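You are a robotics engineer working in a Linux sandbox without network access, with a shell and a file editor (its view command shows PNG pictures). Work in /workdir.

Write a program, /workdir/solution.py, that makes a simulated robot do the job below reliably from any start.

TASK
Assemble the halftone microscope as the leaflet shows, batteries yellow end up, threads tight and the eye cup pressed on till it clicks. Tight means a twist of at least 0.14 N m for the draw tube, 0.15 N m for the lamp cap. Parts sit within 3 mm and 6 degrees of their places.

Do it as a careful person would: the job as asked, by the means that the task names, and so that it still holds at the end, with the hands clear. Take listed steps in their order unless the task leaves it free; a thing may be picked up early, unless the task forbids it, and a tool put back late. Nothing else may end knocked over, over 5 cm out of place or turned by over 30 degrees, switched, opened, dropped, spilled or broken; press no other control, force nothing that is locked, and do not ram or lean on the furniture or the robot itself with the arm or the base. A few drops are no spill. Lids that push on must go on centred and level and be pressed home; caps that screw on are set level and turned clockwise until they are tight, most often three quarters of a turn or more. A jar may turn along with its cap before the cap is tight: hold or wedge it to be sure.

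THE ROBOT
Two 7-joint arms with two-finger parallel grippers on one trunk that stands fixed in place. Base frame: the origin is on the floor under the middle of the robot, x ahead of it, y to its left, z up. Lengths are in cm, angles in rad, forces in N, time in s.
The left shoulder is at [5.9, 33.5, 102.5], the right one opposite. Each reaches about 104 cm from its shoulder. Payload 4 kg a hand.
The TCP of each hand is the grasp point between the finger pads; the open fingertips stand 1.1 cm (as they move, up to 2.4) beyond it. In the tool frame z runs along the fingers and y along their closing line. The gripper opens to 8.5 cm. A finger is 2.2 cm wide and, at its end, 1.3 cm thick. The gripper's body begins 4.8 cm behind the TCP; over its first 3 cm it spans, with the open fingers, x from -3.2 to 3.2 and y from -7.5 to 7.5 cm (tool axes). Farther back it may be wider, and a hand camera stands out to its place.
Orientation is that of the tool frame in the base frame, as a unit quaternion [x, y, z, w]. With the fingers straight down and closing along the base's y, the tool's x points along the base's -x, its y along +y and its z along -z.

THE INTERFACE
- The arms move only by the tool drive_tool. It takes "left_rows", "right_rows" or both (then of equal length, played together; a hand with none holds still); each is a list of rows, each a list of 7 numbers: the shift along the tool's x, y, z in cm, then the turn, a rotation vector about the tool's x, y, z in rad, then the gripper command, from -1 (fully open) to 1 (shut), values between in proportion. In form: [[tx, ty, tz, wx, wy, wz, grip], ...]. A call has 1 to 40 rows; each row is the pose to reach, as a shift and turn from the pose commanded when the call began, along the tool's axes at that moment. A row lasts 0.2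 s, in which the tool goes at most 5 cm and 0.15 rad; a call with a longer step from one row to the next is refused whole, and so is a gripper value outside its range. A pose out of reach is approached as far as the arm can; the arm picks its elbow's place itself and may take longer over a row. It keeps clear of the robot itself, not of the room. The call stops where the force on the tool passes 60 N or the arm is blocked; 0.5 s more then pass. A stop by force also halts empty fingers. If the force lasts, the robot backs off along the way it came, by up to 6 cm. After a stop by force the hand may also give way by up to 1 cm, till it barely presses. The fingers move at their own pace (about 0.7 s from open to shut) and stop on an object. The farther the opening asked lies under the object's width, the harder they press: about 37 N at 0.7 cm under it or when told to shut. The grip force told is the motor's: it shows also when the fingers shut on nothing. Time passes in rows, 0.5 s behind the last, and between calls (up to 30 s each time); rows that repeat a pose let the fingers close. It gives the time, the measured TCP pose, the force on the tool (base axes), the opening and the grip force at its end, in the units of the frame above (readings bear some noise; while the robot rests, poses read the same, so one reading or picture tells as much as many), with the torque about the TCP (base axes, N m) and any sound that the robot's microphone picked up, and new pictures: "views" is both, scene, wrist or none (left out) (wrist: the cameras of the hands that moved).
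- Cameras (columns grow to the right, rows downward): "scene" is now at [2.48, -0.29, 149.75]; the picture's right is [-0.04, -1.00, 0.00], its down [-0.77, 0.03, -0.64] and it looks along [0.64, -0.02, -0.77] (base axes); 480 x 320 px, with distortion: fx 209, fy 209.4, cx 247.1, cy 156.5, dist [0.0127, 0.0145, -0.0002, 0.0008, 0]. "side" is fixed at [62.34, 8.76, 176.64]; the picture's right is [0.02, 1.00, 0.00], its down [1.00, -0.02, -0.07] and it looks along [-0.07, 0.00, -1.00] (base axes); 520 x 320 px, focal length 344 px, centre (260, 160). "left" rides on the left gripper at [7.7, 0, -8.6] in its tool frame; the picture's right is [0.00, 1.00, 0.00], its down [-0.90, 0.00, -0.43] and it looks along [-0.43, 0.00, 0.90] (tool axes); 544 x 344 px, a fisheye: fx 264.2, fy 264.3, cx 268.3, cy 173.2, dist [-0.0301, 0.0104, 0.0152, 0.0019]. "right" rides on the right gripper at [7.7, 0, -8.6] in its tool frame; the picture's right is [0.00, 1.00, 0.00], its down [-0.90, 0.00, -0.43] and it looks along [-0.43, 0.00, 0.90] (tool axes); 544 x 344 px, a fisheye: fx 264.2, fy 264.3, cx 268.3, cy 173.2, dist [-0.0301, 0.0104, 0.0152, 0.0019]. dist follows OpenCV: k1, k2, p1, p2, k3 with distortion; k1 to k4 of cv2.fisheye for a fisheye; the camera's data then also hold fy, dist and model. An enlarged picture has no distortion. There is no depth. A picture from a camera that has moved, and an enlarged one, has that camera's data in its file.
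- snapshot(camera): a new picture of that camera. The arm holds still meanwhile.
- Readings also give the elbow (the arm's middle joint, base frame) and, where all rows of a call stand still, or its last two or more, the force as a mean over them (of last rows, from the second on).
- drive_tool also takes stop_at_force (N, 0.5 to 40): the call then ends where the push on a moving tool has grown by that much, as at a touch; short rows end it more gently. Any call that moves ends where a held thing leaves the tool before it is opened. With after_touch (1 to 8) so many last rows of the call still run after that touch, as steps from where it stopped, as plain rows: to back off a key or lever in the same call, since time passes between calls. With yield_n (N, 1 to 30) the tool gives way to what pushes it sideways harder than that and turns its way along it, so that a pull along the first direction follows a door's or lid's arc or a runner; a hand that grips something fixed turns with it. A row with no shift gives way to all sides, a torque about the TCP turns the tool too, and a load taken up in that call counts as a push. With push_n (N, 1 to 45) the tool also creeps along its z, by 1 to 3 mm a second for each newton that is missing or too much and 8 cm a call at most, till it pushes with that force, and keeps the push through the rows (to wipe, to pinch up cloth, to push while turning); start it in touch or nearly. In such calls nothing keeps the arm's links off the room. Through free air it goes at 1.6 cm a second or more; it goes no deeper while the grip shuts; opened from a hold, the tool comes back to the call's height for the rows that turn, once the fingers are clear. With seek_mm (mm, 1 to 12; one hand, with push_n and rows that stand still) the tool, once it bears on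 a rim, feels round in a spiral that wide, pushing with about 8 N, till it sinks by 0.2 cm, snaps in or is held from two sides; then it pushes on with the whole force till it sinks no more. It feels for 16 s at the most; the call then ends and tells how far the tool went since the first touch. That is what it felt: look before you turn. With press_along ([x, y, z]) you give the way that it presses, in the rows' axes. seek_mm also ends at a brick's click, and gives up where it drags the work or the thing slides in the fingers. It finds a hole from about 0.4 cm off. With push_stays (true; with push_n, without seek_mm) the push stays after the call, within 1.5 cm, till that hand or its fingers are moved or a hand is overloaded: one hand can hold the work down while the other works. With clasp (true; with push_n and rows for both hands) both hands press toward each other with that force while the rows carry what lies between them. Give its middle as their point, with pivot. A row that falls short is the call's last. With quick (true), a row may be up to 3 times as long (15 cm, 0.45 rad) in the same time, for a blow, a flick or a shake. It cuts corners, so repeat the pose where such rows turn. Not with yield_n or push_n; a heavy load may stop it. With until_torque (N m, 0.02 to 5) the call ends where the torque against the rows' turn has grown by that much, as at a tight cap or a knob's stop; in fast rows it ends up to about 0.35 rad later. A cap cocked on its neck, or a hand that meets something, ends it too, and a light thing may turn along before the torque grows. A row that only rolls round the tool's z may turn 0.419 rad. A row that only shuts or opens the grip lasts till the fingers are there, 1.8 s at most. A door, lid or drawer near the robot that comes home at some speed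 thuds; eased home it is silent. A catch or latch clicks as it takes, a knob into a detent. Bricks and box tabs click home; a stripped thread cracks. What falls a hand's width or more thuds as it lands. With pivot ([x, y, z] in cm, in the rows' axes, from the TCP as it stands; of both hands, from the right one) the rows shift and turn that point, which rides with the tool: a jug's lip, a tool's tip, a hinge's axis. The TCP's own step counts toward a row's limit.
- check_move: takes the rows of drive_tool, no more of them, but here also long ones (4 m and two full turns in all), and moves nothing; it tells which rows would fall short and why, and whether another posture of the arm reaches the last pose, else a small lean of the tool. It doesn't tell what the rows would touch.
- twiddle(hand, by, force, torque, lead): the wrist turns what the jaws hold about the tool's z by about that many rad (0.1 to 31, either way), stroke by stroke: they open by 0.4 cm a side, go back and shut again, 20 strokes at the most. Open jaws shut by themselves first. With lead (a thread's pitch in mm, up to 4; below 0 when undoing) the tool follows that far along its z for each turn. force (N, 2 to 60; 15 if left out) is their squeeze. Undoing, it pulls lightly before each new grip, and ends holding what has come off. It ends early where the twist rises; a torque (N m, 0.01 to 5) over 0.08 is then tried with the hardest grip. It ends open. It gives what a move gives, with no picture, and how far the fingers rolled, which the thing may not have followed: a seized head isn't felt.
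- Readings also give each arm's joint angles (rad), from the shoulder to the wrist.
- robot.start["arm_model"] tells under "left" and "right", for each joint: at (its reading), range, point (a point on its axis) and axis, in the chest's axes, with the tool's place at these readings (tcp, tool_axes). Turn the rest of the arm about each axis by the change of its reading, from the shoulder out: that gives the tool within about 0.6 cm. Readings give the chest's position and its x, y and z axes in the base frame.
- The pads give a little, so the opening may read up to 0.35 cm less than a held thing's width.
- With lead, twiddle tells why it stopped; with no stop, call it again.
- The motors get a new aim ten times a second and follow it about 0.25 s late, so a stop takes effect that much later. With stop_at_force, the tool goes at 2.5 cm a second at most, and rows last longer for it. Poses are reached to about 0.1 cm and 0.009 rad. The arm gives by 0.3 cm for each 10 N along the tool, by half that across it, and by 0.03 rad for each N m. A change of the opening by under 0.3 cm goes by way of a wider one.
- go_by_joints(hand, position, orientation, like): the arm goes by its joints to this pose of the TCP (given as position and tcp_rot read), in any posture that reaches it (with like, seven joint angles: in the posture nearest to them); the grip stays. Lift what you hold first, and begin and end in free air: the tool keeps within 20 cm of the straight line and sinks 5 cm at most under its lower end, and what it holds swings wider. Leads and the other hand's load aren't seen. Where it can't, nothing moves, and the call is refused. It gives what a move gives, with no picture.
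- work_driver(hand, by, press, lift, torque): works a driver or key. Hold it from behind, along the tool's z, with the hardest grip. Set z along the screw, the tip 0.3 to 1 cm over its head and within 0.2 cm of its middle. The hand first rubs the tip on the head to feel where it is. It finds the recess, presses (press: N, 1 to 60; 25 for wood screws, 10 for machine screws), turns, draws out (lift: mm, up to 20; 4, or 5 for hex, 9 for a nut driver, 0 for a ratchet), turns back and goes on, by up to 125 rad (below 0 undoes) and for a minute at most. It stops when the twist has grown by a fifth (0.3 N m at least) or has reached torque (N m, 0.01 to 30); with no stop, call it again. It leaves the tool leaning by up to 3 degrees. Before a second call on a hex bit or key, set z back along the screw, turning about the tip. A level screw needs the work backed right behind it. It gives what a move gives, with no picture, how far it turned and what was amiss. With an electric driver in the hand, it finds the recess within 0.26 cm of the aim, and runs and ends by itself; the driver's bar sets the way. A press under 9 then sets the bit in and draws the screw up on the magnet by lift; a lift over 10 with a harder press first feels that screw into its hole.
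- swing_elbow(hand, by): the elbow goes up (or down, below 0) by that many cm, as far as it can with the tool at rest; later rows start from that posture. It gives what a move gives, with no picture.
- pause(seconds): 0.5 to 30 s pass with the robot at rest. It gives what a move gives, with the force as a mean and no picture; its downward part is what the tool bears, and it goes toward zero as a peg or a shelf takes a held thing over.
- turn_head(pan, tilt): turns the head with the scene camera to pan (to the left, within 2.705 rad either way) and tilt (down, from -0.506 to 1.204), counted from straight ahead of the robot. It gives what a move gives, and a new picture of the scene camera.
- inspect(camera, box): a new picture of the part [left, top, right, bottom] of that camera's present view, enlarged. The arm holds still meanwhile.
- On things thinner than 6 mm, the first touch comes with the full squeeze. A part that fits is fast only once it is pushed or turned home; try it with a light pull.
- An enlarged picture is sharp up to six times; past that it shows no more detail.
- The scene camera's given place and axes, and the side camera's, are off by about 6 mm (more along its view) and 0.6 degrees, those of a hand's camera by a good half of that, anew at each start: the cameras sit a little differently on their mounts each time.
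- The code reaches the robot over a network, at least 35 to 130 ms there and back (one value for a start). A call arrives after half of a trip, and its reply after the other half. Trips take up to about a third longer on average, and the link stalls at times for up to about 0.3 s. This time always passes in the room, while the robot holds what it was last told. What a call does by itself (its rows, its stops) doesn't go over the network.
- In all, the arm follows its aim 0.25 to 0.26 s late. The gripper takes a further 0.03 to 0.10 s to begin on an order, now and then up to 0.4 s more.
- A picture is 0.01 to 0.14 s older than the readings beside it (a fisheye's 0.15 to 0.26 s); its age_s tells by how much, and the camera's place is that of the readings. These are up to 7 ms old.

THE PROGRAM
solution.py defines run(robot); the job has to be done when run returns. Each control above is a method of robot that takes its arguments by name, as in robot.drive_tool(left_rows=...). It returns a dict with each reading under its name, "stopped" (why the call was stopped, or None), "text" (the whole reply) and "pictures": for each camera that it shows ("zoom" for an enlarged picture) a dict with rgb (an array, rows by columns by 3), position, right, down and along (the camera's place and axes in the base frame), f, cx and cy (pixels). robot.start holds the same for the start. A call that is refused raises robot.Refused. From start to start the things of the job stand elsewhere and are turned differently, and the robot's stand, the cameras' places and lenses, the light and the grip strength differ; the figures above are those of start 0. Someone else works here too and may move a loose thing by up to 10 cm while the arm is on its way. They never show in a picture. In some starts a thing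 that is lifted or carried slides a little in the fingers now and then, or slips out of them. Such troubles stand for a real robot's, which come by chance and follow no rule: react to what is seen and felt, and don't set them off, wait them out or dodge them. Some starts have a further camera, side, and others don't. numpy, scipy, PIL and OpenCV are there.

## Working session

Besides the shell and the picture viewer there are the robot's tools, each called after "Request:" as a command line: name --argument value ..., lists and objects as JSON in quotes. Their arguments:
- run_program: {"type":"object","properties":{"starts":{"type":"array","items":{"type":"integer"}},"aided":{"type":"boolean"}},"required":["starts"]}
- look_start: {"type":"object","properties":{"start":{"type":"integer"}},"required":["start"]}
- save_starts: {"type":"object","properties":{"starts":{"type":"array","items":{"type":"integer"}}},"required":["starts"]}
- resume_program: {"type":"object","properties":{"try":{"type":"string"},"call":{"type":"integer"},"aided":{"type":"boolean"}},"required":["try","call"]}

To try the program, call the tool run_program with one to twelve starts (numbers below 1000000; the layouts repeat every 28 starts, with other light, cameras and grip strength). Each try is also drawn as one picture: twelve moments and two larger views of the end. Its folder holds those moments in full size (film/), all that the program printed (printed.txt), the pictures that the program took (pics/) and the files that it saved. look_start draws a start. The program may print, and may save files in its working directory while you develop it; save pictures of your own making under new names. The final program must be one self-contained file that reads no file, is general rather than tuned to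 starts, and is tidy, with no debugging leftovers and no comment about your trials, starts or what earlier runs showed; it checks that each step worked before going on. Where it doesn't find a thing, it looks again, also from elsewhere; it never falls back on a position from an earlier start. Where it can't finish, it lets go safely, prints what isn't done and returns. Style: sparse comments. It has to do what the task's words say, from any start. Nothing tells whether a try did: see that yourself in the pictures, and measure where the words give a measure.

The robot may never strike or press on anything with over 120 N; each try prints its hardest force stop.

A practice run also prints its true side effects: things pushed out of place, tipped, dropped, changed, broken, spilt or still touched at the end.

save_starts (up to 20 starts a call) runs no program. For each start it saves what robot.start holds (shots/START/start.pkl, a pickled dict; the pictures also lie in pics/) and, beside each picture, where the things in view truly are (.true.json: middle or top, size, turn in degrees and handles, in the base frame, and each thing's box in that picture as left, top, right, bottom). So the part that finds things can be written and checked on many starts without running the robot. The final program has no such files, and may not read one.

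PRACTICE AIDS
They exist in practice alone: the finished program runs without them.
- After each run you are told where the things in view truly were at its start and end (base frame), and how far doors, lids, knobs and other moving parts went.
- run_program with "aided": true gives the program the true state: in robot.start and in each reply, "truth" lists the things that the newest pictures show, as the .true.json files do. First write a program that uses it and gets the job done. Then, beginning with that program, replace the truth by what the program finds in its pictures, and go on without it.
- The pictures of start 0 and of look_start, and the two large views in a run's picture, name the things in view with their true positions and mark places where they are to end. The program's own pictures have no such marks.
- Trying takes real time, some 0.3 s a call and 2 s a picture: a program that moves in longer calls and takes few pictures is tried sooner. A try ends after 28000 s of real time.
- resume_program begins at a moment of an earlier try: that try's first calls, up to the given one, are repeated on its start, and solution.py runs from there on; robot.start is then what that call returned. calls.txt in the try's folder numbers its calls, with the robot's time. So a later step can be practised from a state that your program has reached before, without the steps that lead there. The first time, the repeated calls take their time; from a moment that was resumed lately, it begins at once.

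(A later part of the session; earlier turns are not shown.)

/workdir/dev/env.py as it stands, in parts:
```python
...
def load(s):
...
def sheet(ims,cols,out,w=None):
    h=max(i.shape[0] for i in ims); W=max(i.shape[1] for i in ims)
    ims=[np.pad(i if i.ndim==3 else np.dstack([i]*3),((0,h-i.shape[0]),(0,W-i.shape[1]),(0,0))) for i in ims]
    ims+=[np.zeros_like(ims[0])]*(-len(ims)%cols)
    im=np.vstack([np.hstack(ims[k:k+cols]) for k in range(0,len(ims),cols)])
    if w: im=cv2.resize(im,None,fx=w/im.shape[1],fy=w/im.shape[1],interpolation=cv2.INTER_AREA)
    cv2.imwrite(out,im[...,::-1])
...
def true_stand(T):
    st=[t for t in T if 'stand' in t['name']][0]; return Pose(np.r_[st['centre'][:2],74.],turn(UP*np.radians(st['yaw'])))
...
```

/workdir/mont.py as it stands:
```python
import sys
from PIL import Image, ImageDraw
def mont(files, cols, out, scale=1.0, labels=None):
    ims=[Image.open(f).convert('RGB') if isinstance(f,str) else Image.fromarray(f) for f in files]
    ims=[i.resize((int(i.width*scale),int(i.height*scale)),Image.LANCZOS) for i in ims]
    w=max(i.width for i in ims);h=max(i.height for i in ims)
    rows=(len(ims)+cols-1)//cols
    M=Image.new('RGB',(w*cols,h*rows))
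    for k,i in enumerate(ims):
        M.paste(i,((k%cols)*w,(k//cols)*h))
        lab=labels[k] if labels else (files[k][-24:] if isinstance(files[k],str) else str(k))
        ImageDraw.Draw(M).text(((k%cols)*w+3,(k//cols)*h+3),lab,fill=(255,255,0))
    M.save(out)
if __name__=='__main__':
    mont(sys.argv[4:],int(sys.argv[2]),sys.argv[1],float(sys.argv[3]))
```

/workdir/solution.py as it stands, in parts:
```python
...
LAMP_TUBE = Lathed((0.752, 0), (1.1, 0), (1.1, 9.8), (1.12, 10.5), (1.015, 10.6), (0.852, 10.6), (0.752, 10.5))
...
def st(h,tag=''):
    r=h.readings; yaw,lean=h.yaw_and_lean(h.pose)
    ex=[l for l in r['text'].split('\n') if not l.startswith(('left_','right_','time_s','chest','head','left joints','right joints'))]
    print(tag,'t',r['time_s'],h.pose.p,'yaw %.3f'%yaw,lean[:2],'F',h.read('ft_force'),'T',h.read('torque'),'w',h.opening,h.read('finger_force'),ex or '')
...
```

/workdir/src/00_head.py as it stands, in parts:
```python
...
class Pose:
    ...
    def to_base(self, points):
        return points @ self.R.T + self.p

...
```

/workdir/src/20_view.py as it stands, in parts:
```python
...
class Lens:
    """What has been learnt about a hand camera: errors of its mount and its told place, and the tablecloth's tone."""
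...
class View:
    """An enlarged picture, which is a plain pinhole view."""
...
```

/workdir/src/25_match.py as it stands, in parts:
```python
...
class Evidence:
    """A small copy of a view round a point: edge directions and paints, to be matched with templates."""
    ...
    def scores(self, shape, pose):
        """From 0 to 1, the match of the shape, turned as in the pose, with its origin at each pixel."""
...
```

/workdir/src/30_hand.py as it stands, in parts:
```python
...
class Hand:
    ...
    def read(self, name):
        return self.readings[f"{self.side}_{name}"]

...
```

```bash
        t0=time.time(); hold=make_hold(p); pick=tool_for(r,b,hold,p.pose)
        if pick: txt='direct %.2f'%pick[0]
        else:
            try:
                h,hold,tool=plan_transfer(r,H,b,p); sp=r.free_spots(p.shape.radius,p.pose.p,b.shoulder); d=landing(r,h,hold,sp,[UP])
                txt='%s slant %.2f cost %.2f pick %.2f twist %.1f -> %s'%(h.side,angle_between(hold.pose.axis,-UP),hold.cost,tool_for(r,h,hold,p.pose)[0],h.twist_and_lean(tool)[0],d and ((d[1]*hold.pose).p,round(d[0],2)))
            except Trouble as e: txt=str(e)
        if not pick or pick[0]>0.3: out.append('%d %s %s T%.0f %s %.1fs'%(s,p.name,p.pose.p,np.degrees(angle_between(p.pose.axis,UP)),txt,time.time()-t0))
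        r.loose.remove(p); r.stand_shape=r.stand_shape.with_part(p.shape,p.home)
    return '\n'.join(out)
if __name__=='__main__':
    with mp.Pool(2) as p:
        for o in p.imap(one,list(map(int,sys.argv[1:])) or sorted(DATA)): print(o,flush=True)
E
OMP_NUM_THREADS=1 timeout 550 python dev/b1.py
```

```text
0 spacer ring [52.649 30.525 75.175] T32 left slant 0.00 cost 0.60 pick 0.18 twist 1.9 -> (array([56.   ,  9.25 , 75.618]), np.float64(0.06)) 4.7s
0 draw tube [75.69   7.176 76.893] T16 left slant 0.45 cost 0.90 pick 0.01 twist 0.4 -> (array([ 68.   , -11.5  ,  76.418]), np.float64(0.01)) 1.8s
0 eyepiece [63.762 11.361 76.9  ] T0 left slant 0.00 cost 0.00 pick 0.00 twist 0.5 -> (array([59.25 ,  5.25 , 76.918]), np.float64(0.0)) 1.9s
0 first battery [77.184 29.595 76.561] T0 left slant 0.15 cost 0.30 pick 0.00 twist 0.8 -> (array([59.25 ,  5.25 , 77.418]), np.float64(0.0)) 2.3s
0 second battery [66.082 33.164 76.575] T0 left slant 0.00 cost 0.00 pick 0.00 twist 0.8 -> (array([59.25 ,  5.25 , 77.418]), np.float64(0.0)) 2.1s
1 objective lens [73.261  9.902 75.078] T38 left slant 0.80 cost 2.40 pick 0.29 twist 3.2 -> (array([ 70.25 , -19.25 ,  74.528]), np.float64(0.15)) 2.6s
1 scale ring [78.169 22.937 74.572] T0 left slant 0.15 cost 1.14 pick 0.08 twist 2.1 -> (array([61.5  , -1.   , 74.528]), np.float64(0.1)) 5.4s
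1 eyepiece [80.062 16.595 75.859] T0 left slant 0.15 cost 0.30 pick 0.04 twist 2.9 -> (array([59.75 , -0.25 , 75.828]), np.float64(0.0)) 1.8s
1 eye cup [66.039 37.28  74.86 ] T0 left slant 0.00 cost 0.00 pick 0.01 twist 1.3 -> (array([57.5  ,  7.5  , 75.728]), np.float64(0.0)) 1.9s
1 first battery [63.102 19.498 77.329] T0 left slant 0.00 cost 0.00 pick 0.00 twist 0.8 -> (array([58.   ,  6.75 , 77.228]), np.float64(0.0)) 2.2s
1 lamp cap [76.837  6.    74.956] T0 left slant 0.15 cost 0.53 pick 0.04 twist 2.9 -> (array([59.75 , -0.25 , 74.878]), np.float64(0.09)) 3.9s
2 scale ring [48.15  30.436 75.518] T0 left slant 0.00 cost 0.60 pick 0.08 twist 0.8 -> (array([53.25, 11.75, 75.56]), np.float64(0.06)) 6.2s
2 draw tube [69.487  7.796 76.725] T16 left slant 0.30 cost 0.60 pick 0.00 twist 0.6 -> (array([53.25, 11.75, 77.26]), np.float64(0.0)) 2.2s
2 eyepiece [55.426 20.994 76.797] T0 left slant 0.00 cost 0.00 pick 0.00 twist 0.8 -> (array([53.25, 12.25, 76.86]), np.float64(0.0)) 1.8s
2 first battery [74.049 24.913 76.395] T0 left slant 0.00 cost 0.00 pick 0.00 twist 0.8 -> (array([53.25, 12.25, 77.36]), np.float64(0.0)) 1.7s
3 objective lens [71.204 12.631 75.546] T0 left slant 0.00 cost 0.69 pick 0.40 twist 3.4 -> (array([ 59.25 , -12.25 ,  74.685]), np.float64(0.06)) 5.4s
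3 draw tube [58.53  33.726 76.389] T0 left slant 0.00 cost 0.00 pick 0.00 twist 0.8 -> (array([ 60.   , -11.25 ,  76.385]), np.float64(0.0)) 2.2s
3 eyepiece [81.758 11.764 76.058] T0 left slant 0.30 cost 0.60 pick 0.05 twist 3.4 -> (array([ 67.75 , -10.75 ,  75.985]), np.float64(0.03)) 1.7s
3 first battery [63.802 28.3   77.38 ] T0 left slant 0.00 cost 0.00 pick 0.00 twist 0.8 -> (array([61.5  ,  1.75 , 77.385]), np.float64(0.0)) 2.3s
3 second battery [68.612 24.22  77.378] T0 left slant 0.00 cost 0.00 pick 0.00 twist 0.8 -> (array([61.5  ,  1.75 , 77.385]), np.float64(0.0)) 2.5s
3 lamp cap [71.508 38.64  75.031] T0 left slant 0.00 cost 0.00 pick 0.00 twist 0.8 -> (array([61.25 , -4.5  , 75.035]), np.float64(0.03)) 1.9s
5 objective lens [56.749 22.585 74.891] T0 left slant 0.00 cost 0.60 pick 0.00 twist 0.8 -> (array([60.   ,  4.   , 75.558]), np.float64(0.06)) 5.1s
5 scale ring [ 77.024 -23.931  74.64 ] T0 right slant 0.15 cost 1.14 pick 0.07 twist 0.8 -> (array([ 71.25 , -24.75 ,  74.658]), np.float64(0.07)) 7.5s
5 draw tube [76.586  8.673 76.541] T0 left slant 0.15 cost 0.30 pick 0.01 twist 0.5 -> (array([60.   ,  4.   , 77.258]), np.float64(0.0)) 2.1s
5 eyepiece [77.636 -3.62  75.939] T0 right slant 0.30 cost 0.60 pick 0.00 twist 0.8 -> (array([ 70.75 , -22.75 ,  75.958]), np.float64(0.0)) 2.3s
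5 eye cup [68.964 14.826 75.823] T24 left slant 0.00 cost 0.00 pick 0.14 twist 2.1 -> (array([60.   ,  4.   , 75.858]), np.float64(0.0)) 2.3s
7 objective lens [69.33  36.086 74.623] T0 left slant 0.00 cost 0.60 pick 0.09 twist 0.8 -> (array([55.   ,  6.   , 75.612]), np.float64(0.06)) 5.3s
7 spacer ring [74.533  0.383 74.673] T0 left slant 0.15 cost 1.17 pick 0.12 twist 3.1 -> (array([56.75 , -5.5  , 74.712]), np.float64(0.09)) 3.9s
7 scale ring [55.357 31.339 74.596] T0 left slant 0.00 cost 0.60 pick 0.16 twist 1.6 -> (array([55.   ,  6.   , 75.612]), np.float64(0.06)) 5.8s
7 draw tube [74.962 25.963 76.308] T0 left slant 0.00 cost 0.00 pick 0.00 twist 0.8 -> (array([55.   ,  6.   , 77.312]), np.float64(0.0)) 2.2s
7 eye cup [69.204 18.206 75.269] T17 left slant 0.15 cost 0.61 pick 0.10 twist 3.4 -> (array([53.25 , 11.   , 75.912]), np.float64(0.01)) 3.1s
7 second battery [51.712 19.702 77.358] T0 left slant 0.00 cost 0.00 pick 0.00 twist 0.8 -> (array([53.25 , 12.25 , 77.412]), np.float64(0.0)) 1.8s
8 draw tube [55.457 20.485 77.355] T0 left slant 0.00 cost 0.00 pick 0.00 twist 0.8 -> (array([53.75, 10.75, 77.33]), np.float64(0.0)) 1.9s
8 eyepiece [ 59.017 -12.719  75.431] T90 right slant 1.00 cost 2.85 pick 0.14 twist 1.7 -> (array([55.5 , -2.75, 76.93]), np.float64(0.98)) 18.7s
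9 objective lens [78.746 11.965 74.64 ] T0 left slant 0.30 cost 1.51 pick 0.11 twist 3.4 -> (array([ 62.   , -15.   ,  74.633]), np.float64(0.09)) 4.3s
9 eyepiece [54.82  22.266 75.939] T0 left slant 0.00 cost 0.00 pick 0.01 twist 1.3 -> (array([60.   , -7.5  , 76.833]), np.float64(0.0)) 2.0s
9 second battery [ 73.601 -13.813  76.445] T0 right slant 0.00 cost 0.12 pick 0.00 twist 0.8 -> (array([ 69.75 , -17.5  ,  76.433]), np.float64(0.0)) 1.9s
11 objective lens [55.541 22.715 75.564] T0 left slant 0.00 cost 0.60 pick 0.08 twist 0.8 -> (array([51.5 , 14.  , 75.63]), np.float64(0.06)) 6.4s
11 scale ring [48.092 35.795 74.706] T0 left slant 0.00 cost 0.60 pick 0.07 twist 0.8 -> (array([51.5 , 14.  , 75.63]), np.float64(0.06)) 6.3s
11 eyepiece [73.939 25.222 75.932] T0 left slant 0.15 cost 0.30 pick 0.00 twist 0.8 -> (array([ 55.25, -20.5 ,  76.03]), np.float64(0.0)) 7.9s
11 eye cup [74.966 17.497 74.972] T0 left slant 0.15 cost 0.45 pick 0.00 twist 0.8 -> (array([ 55.25, -20.5 ,  75.03]), np.float64(0.0)) 3.8s
11 first battery [73.093  5.782 76.52 ] T0 left slant 0.15 cost 0.39 pick 0.03 twist 2.1 -> (array([ 56.25, -24.  ,  76.53]), np.float64(0.04)) 2.7s
13 eyepiece [52.053 27.478 75.441] T90 left slant 0.60 cost 1.36 pick 0.09 twist 1.8 -> (array([56.25 ,  9.   , 76.834]), np.float64(0.0)) 3.2s
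13 eye cup [78.313  0.417 74.964] T0 left slant 0.30 cost 0.87 pick 0.00 twist 0.5 -> (array([ 68.5  , -13.5  ,  74.934]), np.float64(0.0)) 3.9s
13 first battery [65.111 24.26  76.473] T0 left slant 0.00 cost 0.00 pick 0.02 twist 1.8 -> (array([56.25 ,  9.   , 77.334]), np.float64(0.0)) 2.3s
13 lamp cap [75.666 21.646 75.097] T0 left slant 0.00 cost 0.00 pick 0.16 twist 3.4 -> (array([58.75 ,  5.75 , 75.884]), np.float64(0.0)) 3.4s
14 objective lens [75.423 -4.838 74.684] T0 right slant 0.15 cost 1.14 pick 0.04 twist 0.5 -> (array([56.25 , -9.25 , 74.605]), np.float64(0.08)) 5.2s
14 scale ring [56.819 20.491 75.596] T0 left slant 0.00 cost 0.60 pick 0.04 twist 0.8 -> (array([55.   , 10.5  , 75.504]), np.float64(0.06)) 5.7s
14 eyepiece [74.222  9.922 75.311] T91 left slant 1.84 cost 2.78 pick 0.06 twist 3.5 -> None 18.8s
14 eye cup [51.337 30.764 74.885] T0 left slant 0.00 cost 0.00 pick 0.00 twist 0.8 -> (array([55.   , 10.5  , 75.804]), np.float64(0.0)) 2.1s
14 second battery [59.927 27.448 76.539] T0 left slant 0.00 cost 0.00 pick 0.00 twist 0.8 -> (array([55.   , 10.5  , 77.304]), np.float64(0.0)) 2.1s
15 objective lens [58.79  22.1   75.606] T0 left slant 0.00 cost 0.60 pick 0.07 twist 0.8 -> (array([61.75 ,  1.5  , 75.616]), np.float64(0.18)) 6.9s
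15 scale ring [78.174 -7.903 74.742] T0 left slant 0.45 cost 1.81 pick 0.24 twist 2.6 -> (array([ 68.   , -11.5  ,  74.716]), np.float64(0.09)) 3.8s
15 draw tube [81.447 11.736 76.59 ] T0 left slant 0.30 cost 0.60 pick 0.04 twist 0.5 -> (array([ 67.25 , -10.25 ,  76.416]), np.float64(0.0)) 1.5s
15 eyepiece [66.02  20.191 77.015] T0 left slant 0.15 cost 0.30 pick 0.00 twist 0.8 -> (array([ 67.25 , -10.25 ,  76.016]), np.float64(0.0)) 6.6s
15 first battery [74.711 25.706 76.509] T0 left slant 0.00 cost 0.00 pick 0.02 twist 1.6 -> (array([64.5  , -3.25 , 77.416]), np.float64(0.0)) 1.8s
16 objective lens [56.381 15.492 74.657] T0 direct 1.07 0.1s
16 draw tube [69.291 15.438 76.707] T16 left slant 0.00 cost 0.00 pick 0.00 twist 0.8 -> (array([55.   ,  9.75 , 77.316]), np.float64(0.0)) 1.9s
18 spacer ring [ 75.661 -20.196  74.71 ] T0 right slant 0.00 cost 0.72 pick 0.25 twist 0.5 -> (array([ 71.5  , -37.25 ,  74.679]), np.float64(0.06)) 4.0s
18 scale ring [76.748  3.149 74.572] T0 left slant 0.30 cost 1.51 pick 0.12 twist 0.5 -> (array([60.5  ,  0.75 , 75.579]), np.float64(0.06)) 6.1s
18 draw tube [73.852 27.142 76.311] T0 left slant 0.00 cost 0.00 pick 0.00 twist 0.8 -> (array([60.75 ,  3.   , 77.279]), np.float64(0.0)) 1.8s
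18 eye cup [ 63.252 -12.883  74.971] T0 direct 0.46 0.1s
18 second battery [67.296 21.552 74.749] T91 left slant 0.60 cost 1.62 pick 1.28 twist 1.7 -> (array([59.75 ,  4.5  , 77.379]), np.float64(0.0)) 8.4s
18 lamp cap [78.29  -4.312 75.024] T0 right slant 0.30 cost 0.69 pick 0.08 twist 0.8 -> (array([60.   , -4.25 , 75.929]), np.float64(0.08)) 2.3s
19 objective lens [62.29  26.733 75.407] T0 left slant 0.00 cost 0.60 pick 0.22 twist 0.5 -> (array([60.5  , -6.5  , 74.644]), np.float64(0.08)) 7.7s
19 spacer ring [67.936 12.254 75.495] T0 left slant 0.00 cost 0.60 pick 0.08 twist 0.8 -> (array([60.5  , -6.5  , 74.644]), np.float64(0.08)) 5.0s
19 scale ring [ 75.212 -10.642  74.719] T0 right slant 0.15 cost 1.14 pick 0.04 twist 0.8 -> (array([65.75 , -6.   , 74.644]), np.float64(0.07)) 5.9s
19 draw tube [70.45  20.428 77.146] T0 left slant 0.00 cost 0.00 pick 0.06 twist 3.4 -> (array([60.5  , -6.5  , 76.344]), np.float64(0.0)) 1.8s
19 lamp cap [84.845 29.685 74.825] T0 left slant 0.30 cost 0.91 pick 0.02 twist 0.5 -> (array([66.5  , -7.5  , 74.994]), np.float64(0.0)) 2.0s
32 draw tube [ 76.809 -30.934  76.196] T0 right slant 0.00 cost 0.18 pick 0.04 twist 2.6 -> (array([ 71.75 , -32.75 ,  76.334]), np.float64(0.03)) 1.6s
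32 first battery [71.493 -6.413 76.468] T0 right slant 0.00 cost 0.24 pick 0.01 twist 0.5 -> (array([ 62.5  , -22.5  ,  76.434]), np.float64(0.0)) 1.5s
```

```bash
cd /workdir && cat > mk.sh <<'E'
#!/bin/bash
cat src/*.py "$@" > solution.py && python -m py_compile solution.py && wc -l solution.py
E
chmod +x mk.sh && ./mk.sh dev/dbg.py
```

```text
1517 solution.py
```

Request:
run_program --starts '[0,1,4,8,13,18]' --aided true

```text
start 0: the program ran to its end; ended at 435 s after 333 calls; force stops 0; side effects: none; picture: runs/019_start0/film.png
truly, at the start (base frame, cm): microscope stand middle [67.7, -23.3, 79.8], turned -13.0 degrees; objective lens middle [51.9, 13.3, 75.2], turned -78.0 degrees; spacer ring middle [52.7, 30.5, 75.2], turned 87.0 degrees; scale ring middle [60.7, 5.6, 75.6], turned -105.0 degrees; eyepiece middle [63.7, 11.4, 76.9], turned -24.0 degrees; lamp battery middle [77.2, 29.6, 76.5], turned -90.0 degrees; lamp battery middle [66.1, 33.2, 76.5], turned 65.0 degrees; draw tube middle [75.7, 7.2, 76.9], turned -18.0 degrees; eye cup middle [54.6, -8.7, 75.0], turned 135.0 degrees; lamp cap middle [62.7, -4.1, 75.0], turned -82.0 degrees; microscope parts board middle [63.2, 15.1, 75.5], turned -89.0 degrees
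truly, at the end (base frame, cm): microscope stand middle [67.7, -23.3, 79.8], turned -13.0 degrees; objective lens middle [51.9, 13.3, 75.2], turned -78.0 degrees; spacer ring middle [52.7, 30.5, 75.2], turned 87.0 degrees; scale ring middle [60.7, 5.6, 75.6], turned -105.0 degrees; eyepiece middle [63.7, 11.4, 76.9], turned -24.0 degrees; lamp battery middle [77.2, 29.6, 76.5], turned -90.0 degrees; lamp battery middle [66.1, 33.2, 76.5], turned 65.0 degrees; draw tube middle [75.7, 7.2, 76.9], turned -18.0 degrees; eye cup middle [54.6, -8.7, 75.0], turned 135.0 degrees; lamp cap middle [62.7, -4.1, 75.0], turned -82.0 degrees
truly, parts that move: plate cleaner flip lid turns from 0 (shut) to 140 (open) degrees: 125 at the start, 125 to 125 on the way, 125 at the end
  55 map 16 stand [ 67.52 -23.    74.  ] board [62.88 14.95 74.  ] leaflet [95.86 10.73 84.19]
objective lens: the stand is not where it was
 156 map 16 stand None board [62.87 14.92 74.  ] leaflet [ 91.37 -41.75  84.19]
objective lens: the stand is not in view
 224 map 16 stand None board [62.86 14.95 74.  ] leaflet [ 91.62 -41.5   84.19]
objective lens: the stand is not in view
 289 map 16 stand None board [62.85 14.96 74.  ] leaflet [ 91.62 -41.5   84.19]
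objective lens: the stand is not in view
 353 map 16 stand None board [62.89 14.95 74.  ] leaflet [ 91.37 -41.5   84.19]
objective lens: the stand is not in view
 416 map 16 stand None board [62.88 14.93 74.  ] leaflet [ 91.37 -41.75  84.19]
objective lens: the stand is not in view
Not done: objective lens, spacer ring, scale ring, draw tube, eyepiece, eye cup, first battery, second battery, lamp cap
real 486 s cpu 117

start 1: the program ran to its end; ended at 533 s after 409 calls; force stops 0; side effects: none; picture: runs/019_start1/film.png
truly, at the start (base frame, cm): microscope stand middle [58.0, -15.2, 79.8], turned 92.0 degrees; objective lens middle [73.2, 9.8, 75.2], turned 168.0 degrees; spacer ring middle [53.4, 14.0, 75.6], turned 31.0 degrees; scale ring middle [78.1, 22.9, 74.7], turned -58.0 degrees; eyepiece middle [80.0, 16.6, 76.0], turned -9.0 degrees; lamp battery middle [63.0, 19.5, 77.4], turned -18.0 degrees; lamp battery middle [70.0, -8.9, 76.5], turned -137.0 degrees; draw tube middle [54.6, 6.0, 77.3], turned 26.0 degrees; eye cup middle [66.0, 37.2, 75.0], turned -52.0 degrees; lamp cap middle [76.8, 6.0, 75.0], turned -142.0 degrees; microscope parts board middle [62.2, 18.3, 75.5], turned -92.0 degrees
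truly, at the end (base frame, cm): microscope stand middle [58.0, -15.2, 79.8], turned 92.0 degrees; objective lens middle [73.2, 9.8, 75.2], turned 168.0 degrees; spacer ring middle [53.4, 14.0, 75.6], turned 31.0 degrees; scale ring middle [78.1, 22.9, 74.7], turned -58.0 degrees; eyepiece middle [80.0, 16.6, 76.0], turned -9.0 degrees; lamp battery middle [63.0, 19.5, 77.4], turned -18.0 degrees; lamp battery middle [70.0, -8.9, 76.5], turned -137.0 degrees; draw tube middle [54.6, 6.0, 77.3], turned 26.0 degrees; eye cup middle [66.0, 37.2, 75.0], turned -52.0 degrees; lamp cap middle [76.8, 6.0, 75.0], turned -142.0 degrees
  54 map 16 stand [ 57.94 -15.2   74.  ] board [62.4 18.5 74. ] leaflet [102.52  20.35  84.19]
objective lens: the stand is not where it was
 152 map 16 stand [ 58.27 -14.56  74.  ] board [62.4  18.52 74.  ] leaflet [102.73  20.87  84.19]
objective lens: the stand is not where it was
 243 map 16 stand [ 58.96 -13.61  74.  ] board [62.44 18.5  74.  ] leaflet [102.7   21.13  84.19]
objective lens: the stand is not where it was
 330 map 16 stand [ 59.87 -12.39  74.  ] board [62.48 18.49 74.  ] leaflet [102.48  20.87  84.19]
objective lens: the stand is not where it was
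 422 map 16 stand None board [62.41 18.52 74.  ] leaflet [102.73  20.87  84.19]
objective lens: the stand is not in view
 487 map 16 stand [ 60.46 -11.65  74.  ] board [62.4 18.5 74. ] leaflet [102.73  20.87  84.19]
objective lens: the stand is not where it was
Not done: objective lens, spacer ring, scale ring, draw tube, eyepiece, eye cup, first battery, second battery, lamp cap
real 577 s cpu 121

start 4: the program ran to its end; ended at 561 s after 409 calls; force stops 0; side effects: none; picture: runs/019_start4/film.png
truly, at the start (base frame, cm): microscope stand middle [60.2, -41.6, 79.8], turned 50.0 degrees; objective lens middle [48.8, -18.4, 74.7], turned -34.0 degrees; spacer ring middle [57.6, -22.9, 74.7], turned -80.0 degrees; scale ring middle [54.6, 6.8, 75.6], turned 89.0 degrees; eyepiece middle [62.7, -18.2, 76.0], turned -37.0 degrees; lamp battery middle [71.5, -6.4, 76.5], turned 51.0 degrees; lamp battery middle [71.0, -24.6, 76.5], turned -57.0 degrees; draw tube middle [76.8, -30.9, 76.4], turned -42.0 degrees; eye cup middle [47.6, 4.1, 75.6], turned 162.0 degrees; lamp cap middle [47.1, -13.3, 75.5], turned 162.0 degrees; microscope parts board middle [59.0, -1.0, 75.5], turned -90.0 degrees
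truly, at the end (base frame, cm): microscope stand middle [60.2, -41.6, 79.8], turned 50.0 degrees; objective lens middle [48.8, -18.4, 74.7], turned -34.0 degrees; spacer ring middle [57.6, -22.9, 74.7], turned -80.0 degrees; scale ring middle [54.6, 6.8, 75.6], turned 89.0 degrees; eyepiece middle [62.7, -18.2, 76.0], turned -37.0 degrees; lamp battery middle [71.5, -6.4, 76.5], turned 51.0 degrees; lamp battery middle [71.0, -24.6, 76.5], turned -57.0 degrees; draw tube middle [76.8, -30.9, 76.4], turned -42.0 degrees; eye cup middle [47.6, 4.1, 75.6], turned 162.0 degrees; lamp cap middle [47.1, -13.3, 75.5], turned 162.0 degrees
truly, parts that move: plate cleaner flip lid turns from 0 (shut) to 140 (open) degrees: 125 at the start, 125 to 125 on the way, 125 at the end
  68 map 16 stand [ 60.13 -41.67  74.  ] board [58.81 -1.12 74.  ] leaflet [99.23 -3.13 84.19]
objective lens: the stand is not where it was
 171 map 16 stand [ 60.91 -41.2   74.  ] board [59.24 -0.52 74.  ] leaflet [99.95 -2.87 84.19]
objective lens: the stand is not where it was
 268 map 16 stand [ 61.84 -40.75  74.  ] board [59.16 -1.07 74.  ] leaflet [99.9  -1.61 84.19]
objective lens: the stand is not where it was
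 360 map 16 stand [ 62.69 -39.97  74.  ] board [59.15 -1.25 74.  ] leaflet [99.95 -0.37 84.19]
objective lens: the stand is not where it was
 450 map 16 stand [ 63.43 -39.34  74.  ] board [59.16 -1.16 74.  ] leaflet [101.7   -0.12  84.19]
objective lens: the stand is not where it was
 541 map 16 stand None board [59.18 -1.08 74.  ] leaflet [99.7  -3.12 84.19]
objective lens: the stand is not in view
Not done: objective lens, spacer ring, scale ring, draw tube, eyepiece, eye cup, first battery, second battery, lamp cap
real 616 s cpu 124

start 8: the program ran to its end; ended at 536 s after 390 calls; force stops 0; side effects: none; picture: runs/019_start8/film.png
truly, at the start (base frame, cm): microscope stand middle [62.2, -30.4, 79.8], turned -174.0 degrees; objective lens middle [51.8, -6.1, 75.6], turned -150.0 degrees; spacer ring middle [50.1, -26.0, 74.7], turned -77.0 degrees; scale ring middle [67.4, -12.5, 74.7], turned -51.0 degrees; eyepiece middle [59.0, -12.7, 75.4], turned -170.0 degrees; lamp battery middle [48.4, -18.0, 76.5], turned 9.0 degrees; lamp battery middle [63.3, -6.4, 77.4], turned 102.0 degrees; draw tube middle [55.3, 20.4, 77.3], turned 173.0 degrees; eye cup middle [61.3, -19.2, 75.0], turned -55.0 degrees; lamp cap middle [47.6, 18.7, 75.9], turned 155.0 degrees; microscope parts board middle [58.3, 6.5, 75.5], turned -82.0 degrees
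truly, at the end (base frame, cm): microscope stand middle [62.2, -30.4, 79.8], turned -174.0 degrees; objective lens middle [51.8, -6.1, 75.6], turned -150.0 degrees; spacer ring middle [50.1, -26.0, 74.7], turned -77.0 degrees; scale ring middle [67.4, -12.5, 74.7], turned -51.0 degrees; eyepiece middle [59.0, -12.7, 75.4], turned -170.0 degrees; lamp battery middle [48.4, -18.0, 76.5], turned 9.0 degrees; lamp battery middle [63.3, -6.4, 77.4], turned 102.0 degrees; draw tube middle [55.3, 20.4, 77.3], turned 173.0 degrees; eye cup middle [61.3, -19.2, 75.0], turned -55.0 degrees; lamp cap middle [47.6, 18.7, 75.9], turned 155.0 degrees
truly, parts that move: plate cleaner flip lid turns from 0 (shut) to 140 (open) degrees: 125 at the start, 125 to 125 on the way, 125 at the end
  69 map 16 stand [ 62.55 -30.29  74.  ] board [58.34  7.13 74.  ] leaflet [86.86 10.98 84.19]
objective lens: the stand is not where it was
 171 map 16 stand [ 62.67 -31.08  74.  ] board [58.23  7.09 74.  ] leaflet [86.61 11.23 84.19]
objective lens: the stand is not where it was
 266 map 16 stand None board [58.28  7.17 74.  ] leaflet [86.61 11.23 84.19]
objective lens: the stand is not in view
 331 map 16 stand None board [58.25  7.15 74.  ] leaflet [86.61 11.23 84.19]
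objective lens: the stand is not in view
 396 map 16 stand [ 64.14 -30.75  74.  ] board [58.18  6.1  74.  ] leaflet [86.86 11.23 84.19]
objective lens: the stand is not where it was
 488 map 16 stand [ 64.53 -30.11  74.  ] board [58.53  7.2  74.  ] leaflet [86.86 11.23 84.19]
objective lens: the stand is not where it was
Not done: objective lens, spacer ring, scale ring, draw tube, eyepiece, eye cup, first battery, second battery, lamp cap
real 592 s cpu 123

start 13: the program ran to its end; ended at 544 s after 390 calls; force stops 0; side effects: none; picture: runs/019_start13/film.png
truly, at the start (base frame, cm): microscope stand middle [60.8, -28.1, 79.8], turned 104.0 degrees; objective lens middle [57.8, 2.7, 75.6], turned -78.0 degrees; spacer ring middle [62.8, -16.2, 74.7], turned -7.0 degrees; scale ring middle [63.3, -5.9, 75.6], turned -128.0 degrees; eyepiece middle [52.1, 27.5, 75.4], turned 8.0 degrees; lamp battery middle [65.1, 24.2, 76.5], turned 76.0 degrees; lamp battery middle [63.2, 3.5, 77.4], turned -115.0 degrees; draw tube middle [72.8, -23.9, 76.4], turned 14.0 degrees; eye cup middle [78.3, 0.4, 75.0], turned 105.0 degrees; lamp cap middle [75.7, 21.7, 75.0], turned 93.0 degrees; microscope parts board middle [62.8, 8.3, 75.5], turned -91.0 degrees
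truly, at the end (base frame, cm): microscope stand middle [60.8, -28.1, 79.8], turned 104.0 degrees; objective lens middle [57.8, 2.7, 75.6], turned -78.0 degrees; spacer ring middle [62.8, -16.2, 74.7], turned -7.0 degrees; scale ring middle [63.3, -5.9, 75.6], turned -128.0 degrees; eyepiece middle [52.1, 27.5, 75.4], turned 8.0 degrees; lamp battery middle [65.1, 24.2, 76.5], turned 76.0 degrees; lamp battery middle [63.2, 3.5, 77.4], turned -115.0 degrees; draw tube middle [72.8, -23.9, 76.4], turned 14.0 degrees; eye cup middle [78.3, 0.4, 75.0], turned 105.0 degrees; lamp cap middle [75.7, 21.7, 75.0], turned 93.0 degrees
  59 map 16 stand [ 60.64 -28.12  74.  ] board [62.45  8.05 74.  ] leaflet [104.86   6.53  84.19]
objective lens: the stand is not where it was
 164 map 16 stand [ 61.19 -27.71  74.  ] board [62.41  8.01 74.  ] leaflet [104.84   7.3   84.19]
objective lens: the stand is not where it was
 265 map 16 stand [ 61.67 -27.29  74.  ] board [62.36  8.05 74.  ] leaflet [104.61   6.78  84.19]
objective lens: the stand is not where it was
 360 map 16 stand [ 62.19 -26.69  74.  ] board [62.36  8.06 74.  ] leaflet [104.11   6.78  84.19]
objective lens: the stand is not where it was
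 453 map 16 stand None board [62.37  7.99 74.  ] leaflet [104.36   6.77  84.19]
objective lens: the stand is not in view
 524 map 16 stand None board [62.37  7.99 74.  ] leaflet [104.36   6.77  84.19]
objective lens: the stand is not in view
Not done: objective lens, spacer ring, scale ring, draw tube, eyepiece, eye cup, first battery, second battery, lamp cap
real 589 s cpu 124

start 18: the program ran to its end; ended at 452 s after 352 calls; force stops 0; side effects: none; picture: runs/019_start18/film.png
truly, at the start (base frame, cm): microscope stand middle [63.7, -25.6, 79.8], turned 4.0 degrees; objective lens middle [57.8, 10.8, 75.6], turned -115.0 degrees; spacer ring middle [75.7, -20.2, 74.7], turned -104.0 degrees; scale ring middle [76.7, 3.1, 74.7], turned 107.0 degrees; eyepiece middle [52.2, 3.9, 76.0], turned -158.0 degrees; lamp battery middle [52.4, -1.8, 76.5], turned 121.0 degrees; lamp battery middle [67.3, 21.6, 74.7], turned -180.0 degrees; draw tube middle [73.8, 27.1, 76.4], turned -41.0 degrees; eye cup middle [63.3, -12.9, 75.0], turned -109.0 degrees; lamp cap middle [78.3, -4.3, 75.0], turned 129.0 degrees; microscope parts board middle [64.0, 4.0, 75.5], turned -90.0 degrees
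truly, at the end (base frame, cm): microscope stand middle [63.7, -25.6, 79.8], turned 4.0 degrees; objective lens middle [57.8, 10.8, 75.6], turned -115.0 degrees; spacer ring middle [75.7, -20.2, 74.7], turned -104.0 degrees; scale ring middle [76.7, 3.1, 74.7], turned 107.0 degrees; eyepiece middle [52.2, 3.9, 76.0], turned -158.0 degrees; lamp battery middle [52.4, -1.8, 76.5], turned 121.0 degrees; lamp battery middle [67.3, 21.6, 74.7], turned -180.0 degrees; draw tube middle [73.8, 27.1, 76.4], turned -41.0 degrees; eye cup middle [63.3, -12.9, 75.0], turned -109.0 degrees; lamp cap middle [78.3, -4.3, 75.0], turned 129.0 degrees
  54 map 16 stand [ 63.61 -25.36  74.  ] board [63.99  4.18 74.  ] leaflet [97.55  1.42 84.19]
objective lens: the stand is not where it was
 151 map 16 stand [ 64.05 -24.88  74.  ] board [64.39  4.32 74.  ] leaflet [98.59  2.2  84.19]
objective lens: the stand is not where it was
 244 map 16 stand None board [64.36  4.35 74.  ] leaflet [97.82  2.43 84.19]
objective lens: the stand is not in view
 307 map 16 stand None board [64.34  4.26 74.  ] leaflet [97.82  2.68 84.19]
objective lens: the stand is not in view
 370 map 16 stand None board [64.45  4.53 74.  ] leaflet [101.07   3.43  84.19]
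objective lens: the stand is not in view
 432 map 16 stand None board [64.43  4.61 74.  ] leaflet [101.07   3.18  84.19]
objective lens: the stand is not in view
Not done: objective lens, spacer ring, scale ring, draw tube, eyepiece, eye cup, first battery, second battery, lamp cap
real 543 s cpu 121
```

```bash
cd /workdir && cat >> dev/env.py <<'E'

def undump(path):
    out=[]
    for e in pickle.load(open(path,'rb')):
        L={}; vs=[]
        for d in e['views']:
            l=L.setdefault(d['side'],Lens(Pose(*d['mount']),d['offset'],d['cloth'],d['play']))
            R=d['told'][1]
            v=View(dict(rgb=cv2.imdecode(d['jpg'],1),right=R[:,0],down=R[:,1],along=R[:,2],position=d['told'][0],f=d['f'],cx=d['centre'][0]+.5,cy=d['centre'][1]+.5),l); v.side=d['side']; vs.append(v)
        e['views']=vs; e['L']=L; out.append(e)
    return out
def gam(v,g=0.7): return (255*(v.rgb/255.)**g).astype(np.uint8)
E
cat > dev/b2.py <<'E'
exec(open('/workdir/dev/env.py').read())
V,T,L=load(0); vs=[v for v in V if v.tag=='microscope stand']; st=true_stand(T)
e=Evidence(vs[0],st.to_base(STAND.members[2][1]),8,14); print('lamp tube paints',LAMP_TUBE.paints,'max score',e.scores(LAMP_TUBE,st*Pose(STAND.members[2][1])).max())
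D=undump('/workdir/runs/019_start0/views.pkl')
sheet([gam(v) for v in D[0]['views']]+[gam(v) for v in vs[:4]],4,'/workdir/v/a.png',1600)
print(D[0]['views'][0].rgb.shape)
E
OMP_NUM_THREADS=1 python dev/b2.py
```

```text
lamp tube paints set() max score 0.0
(544, 544, 3)
```

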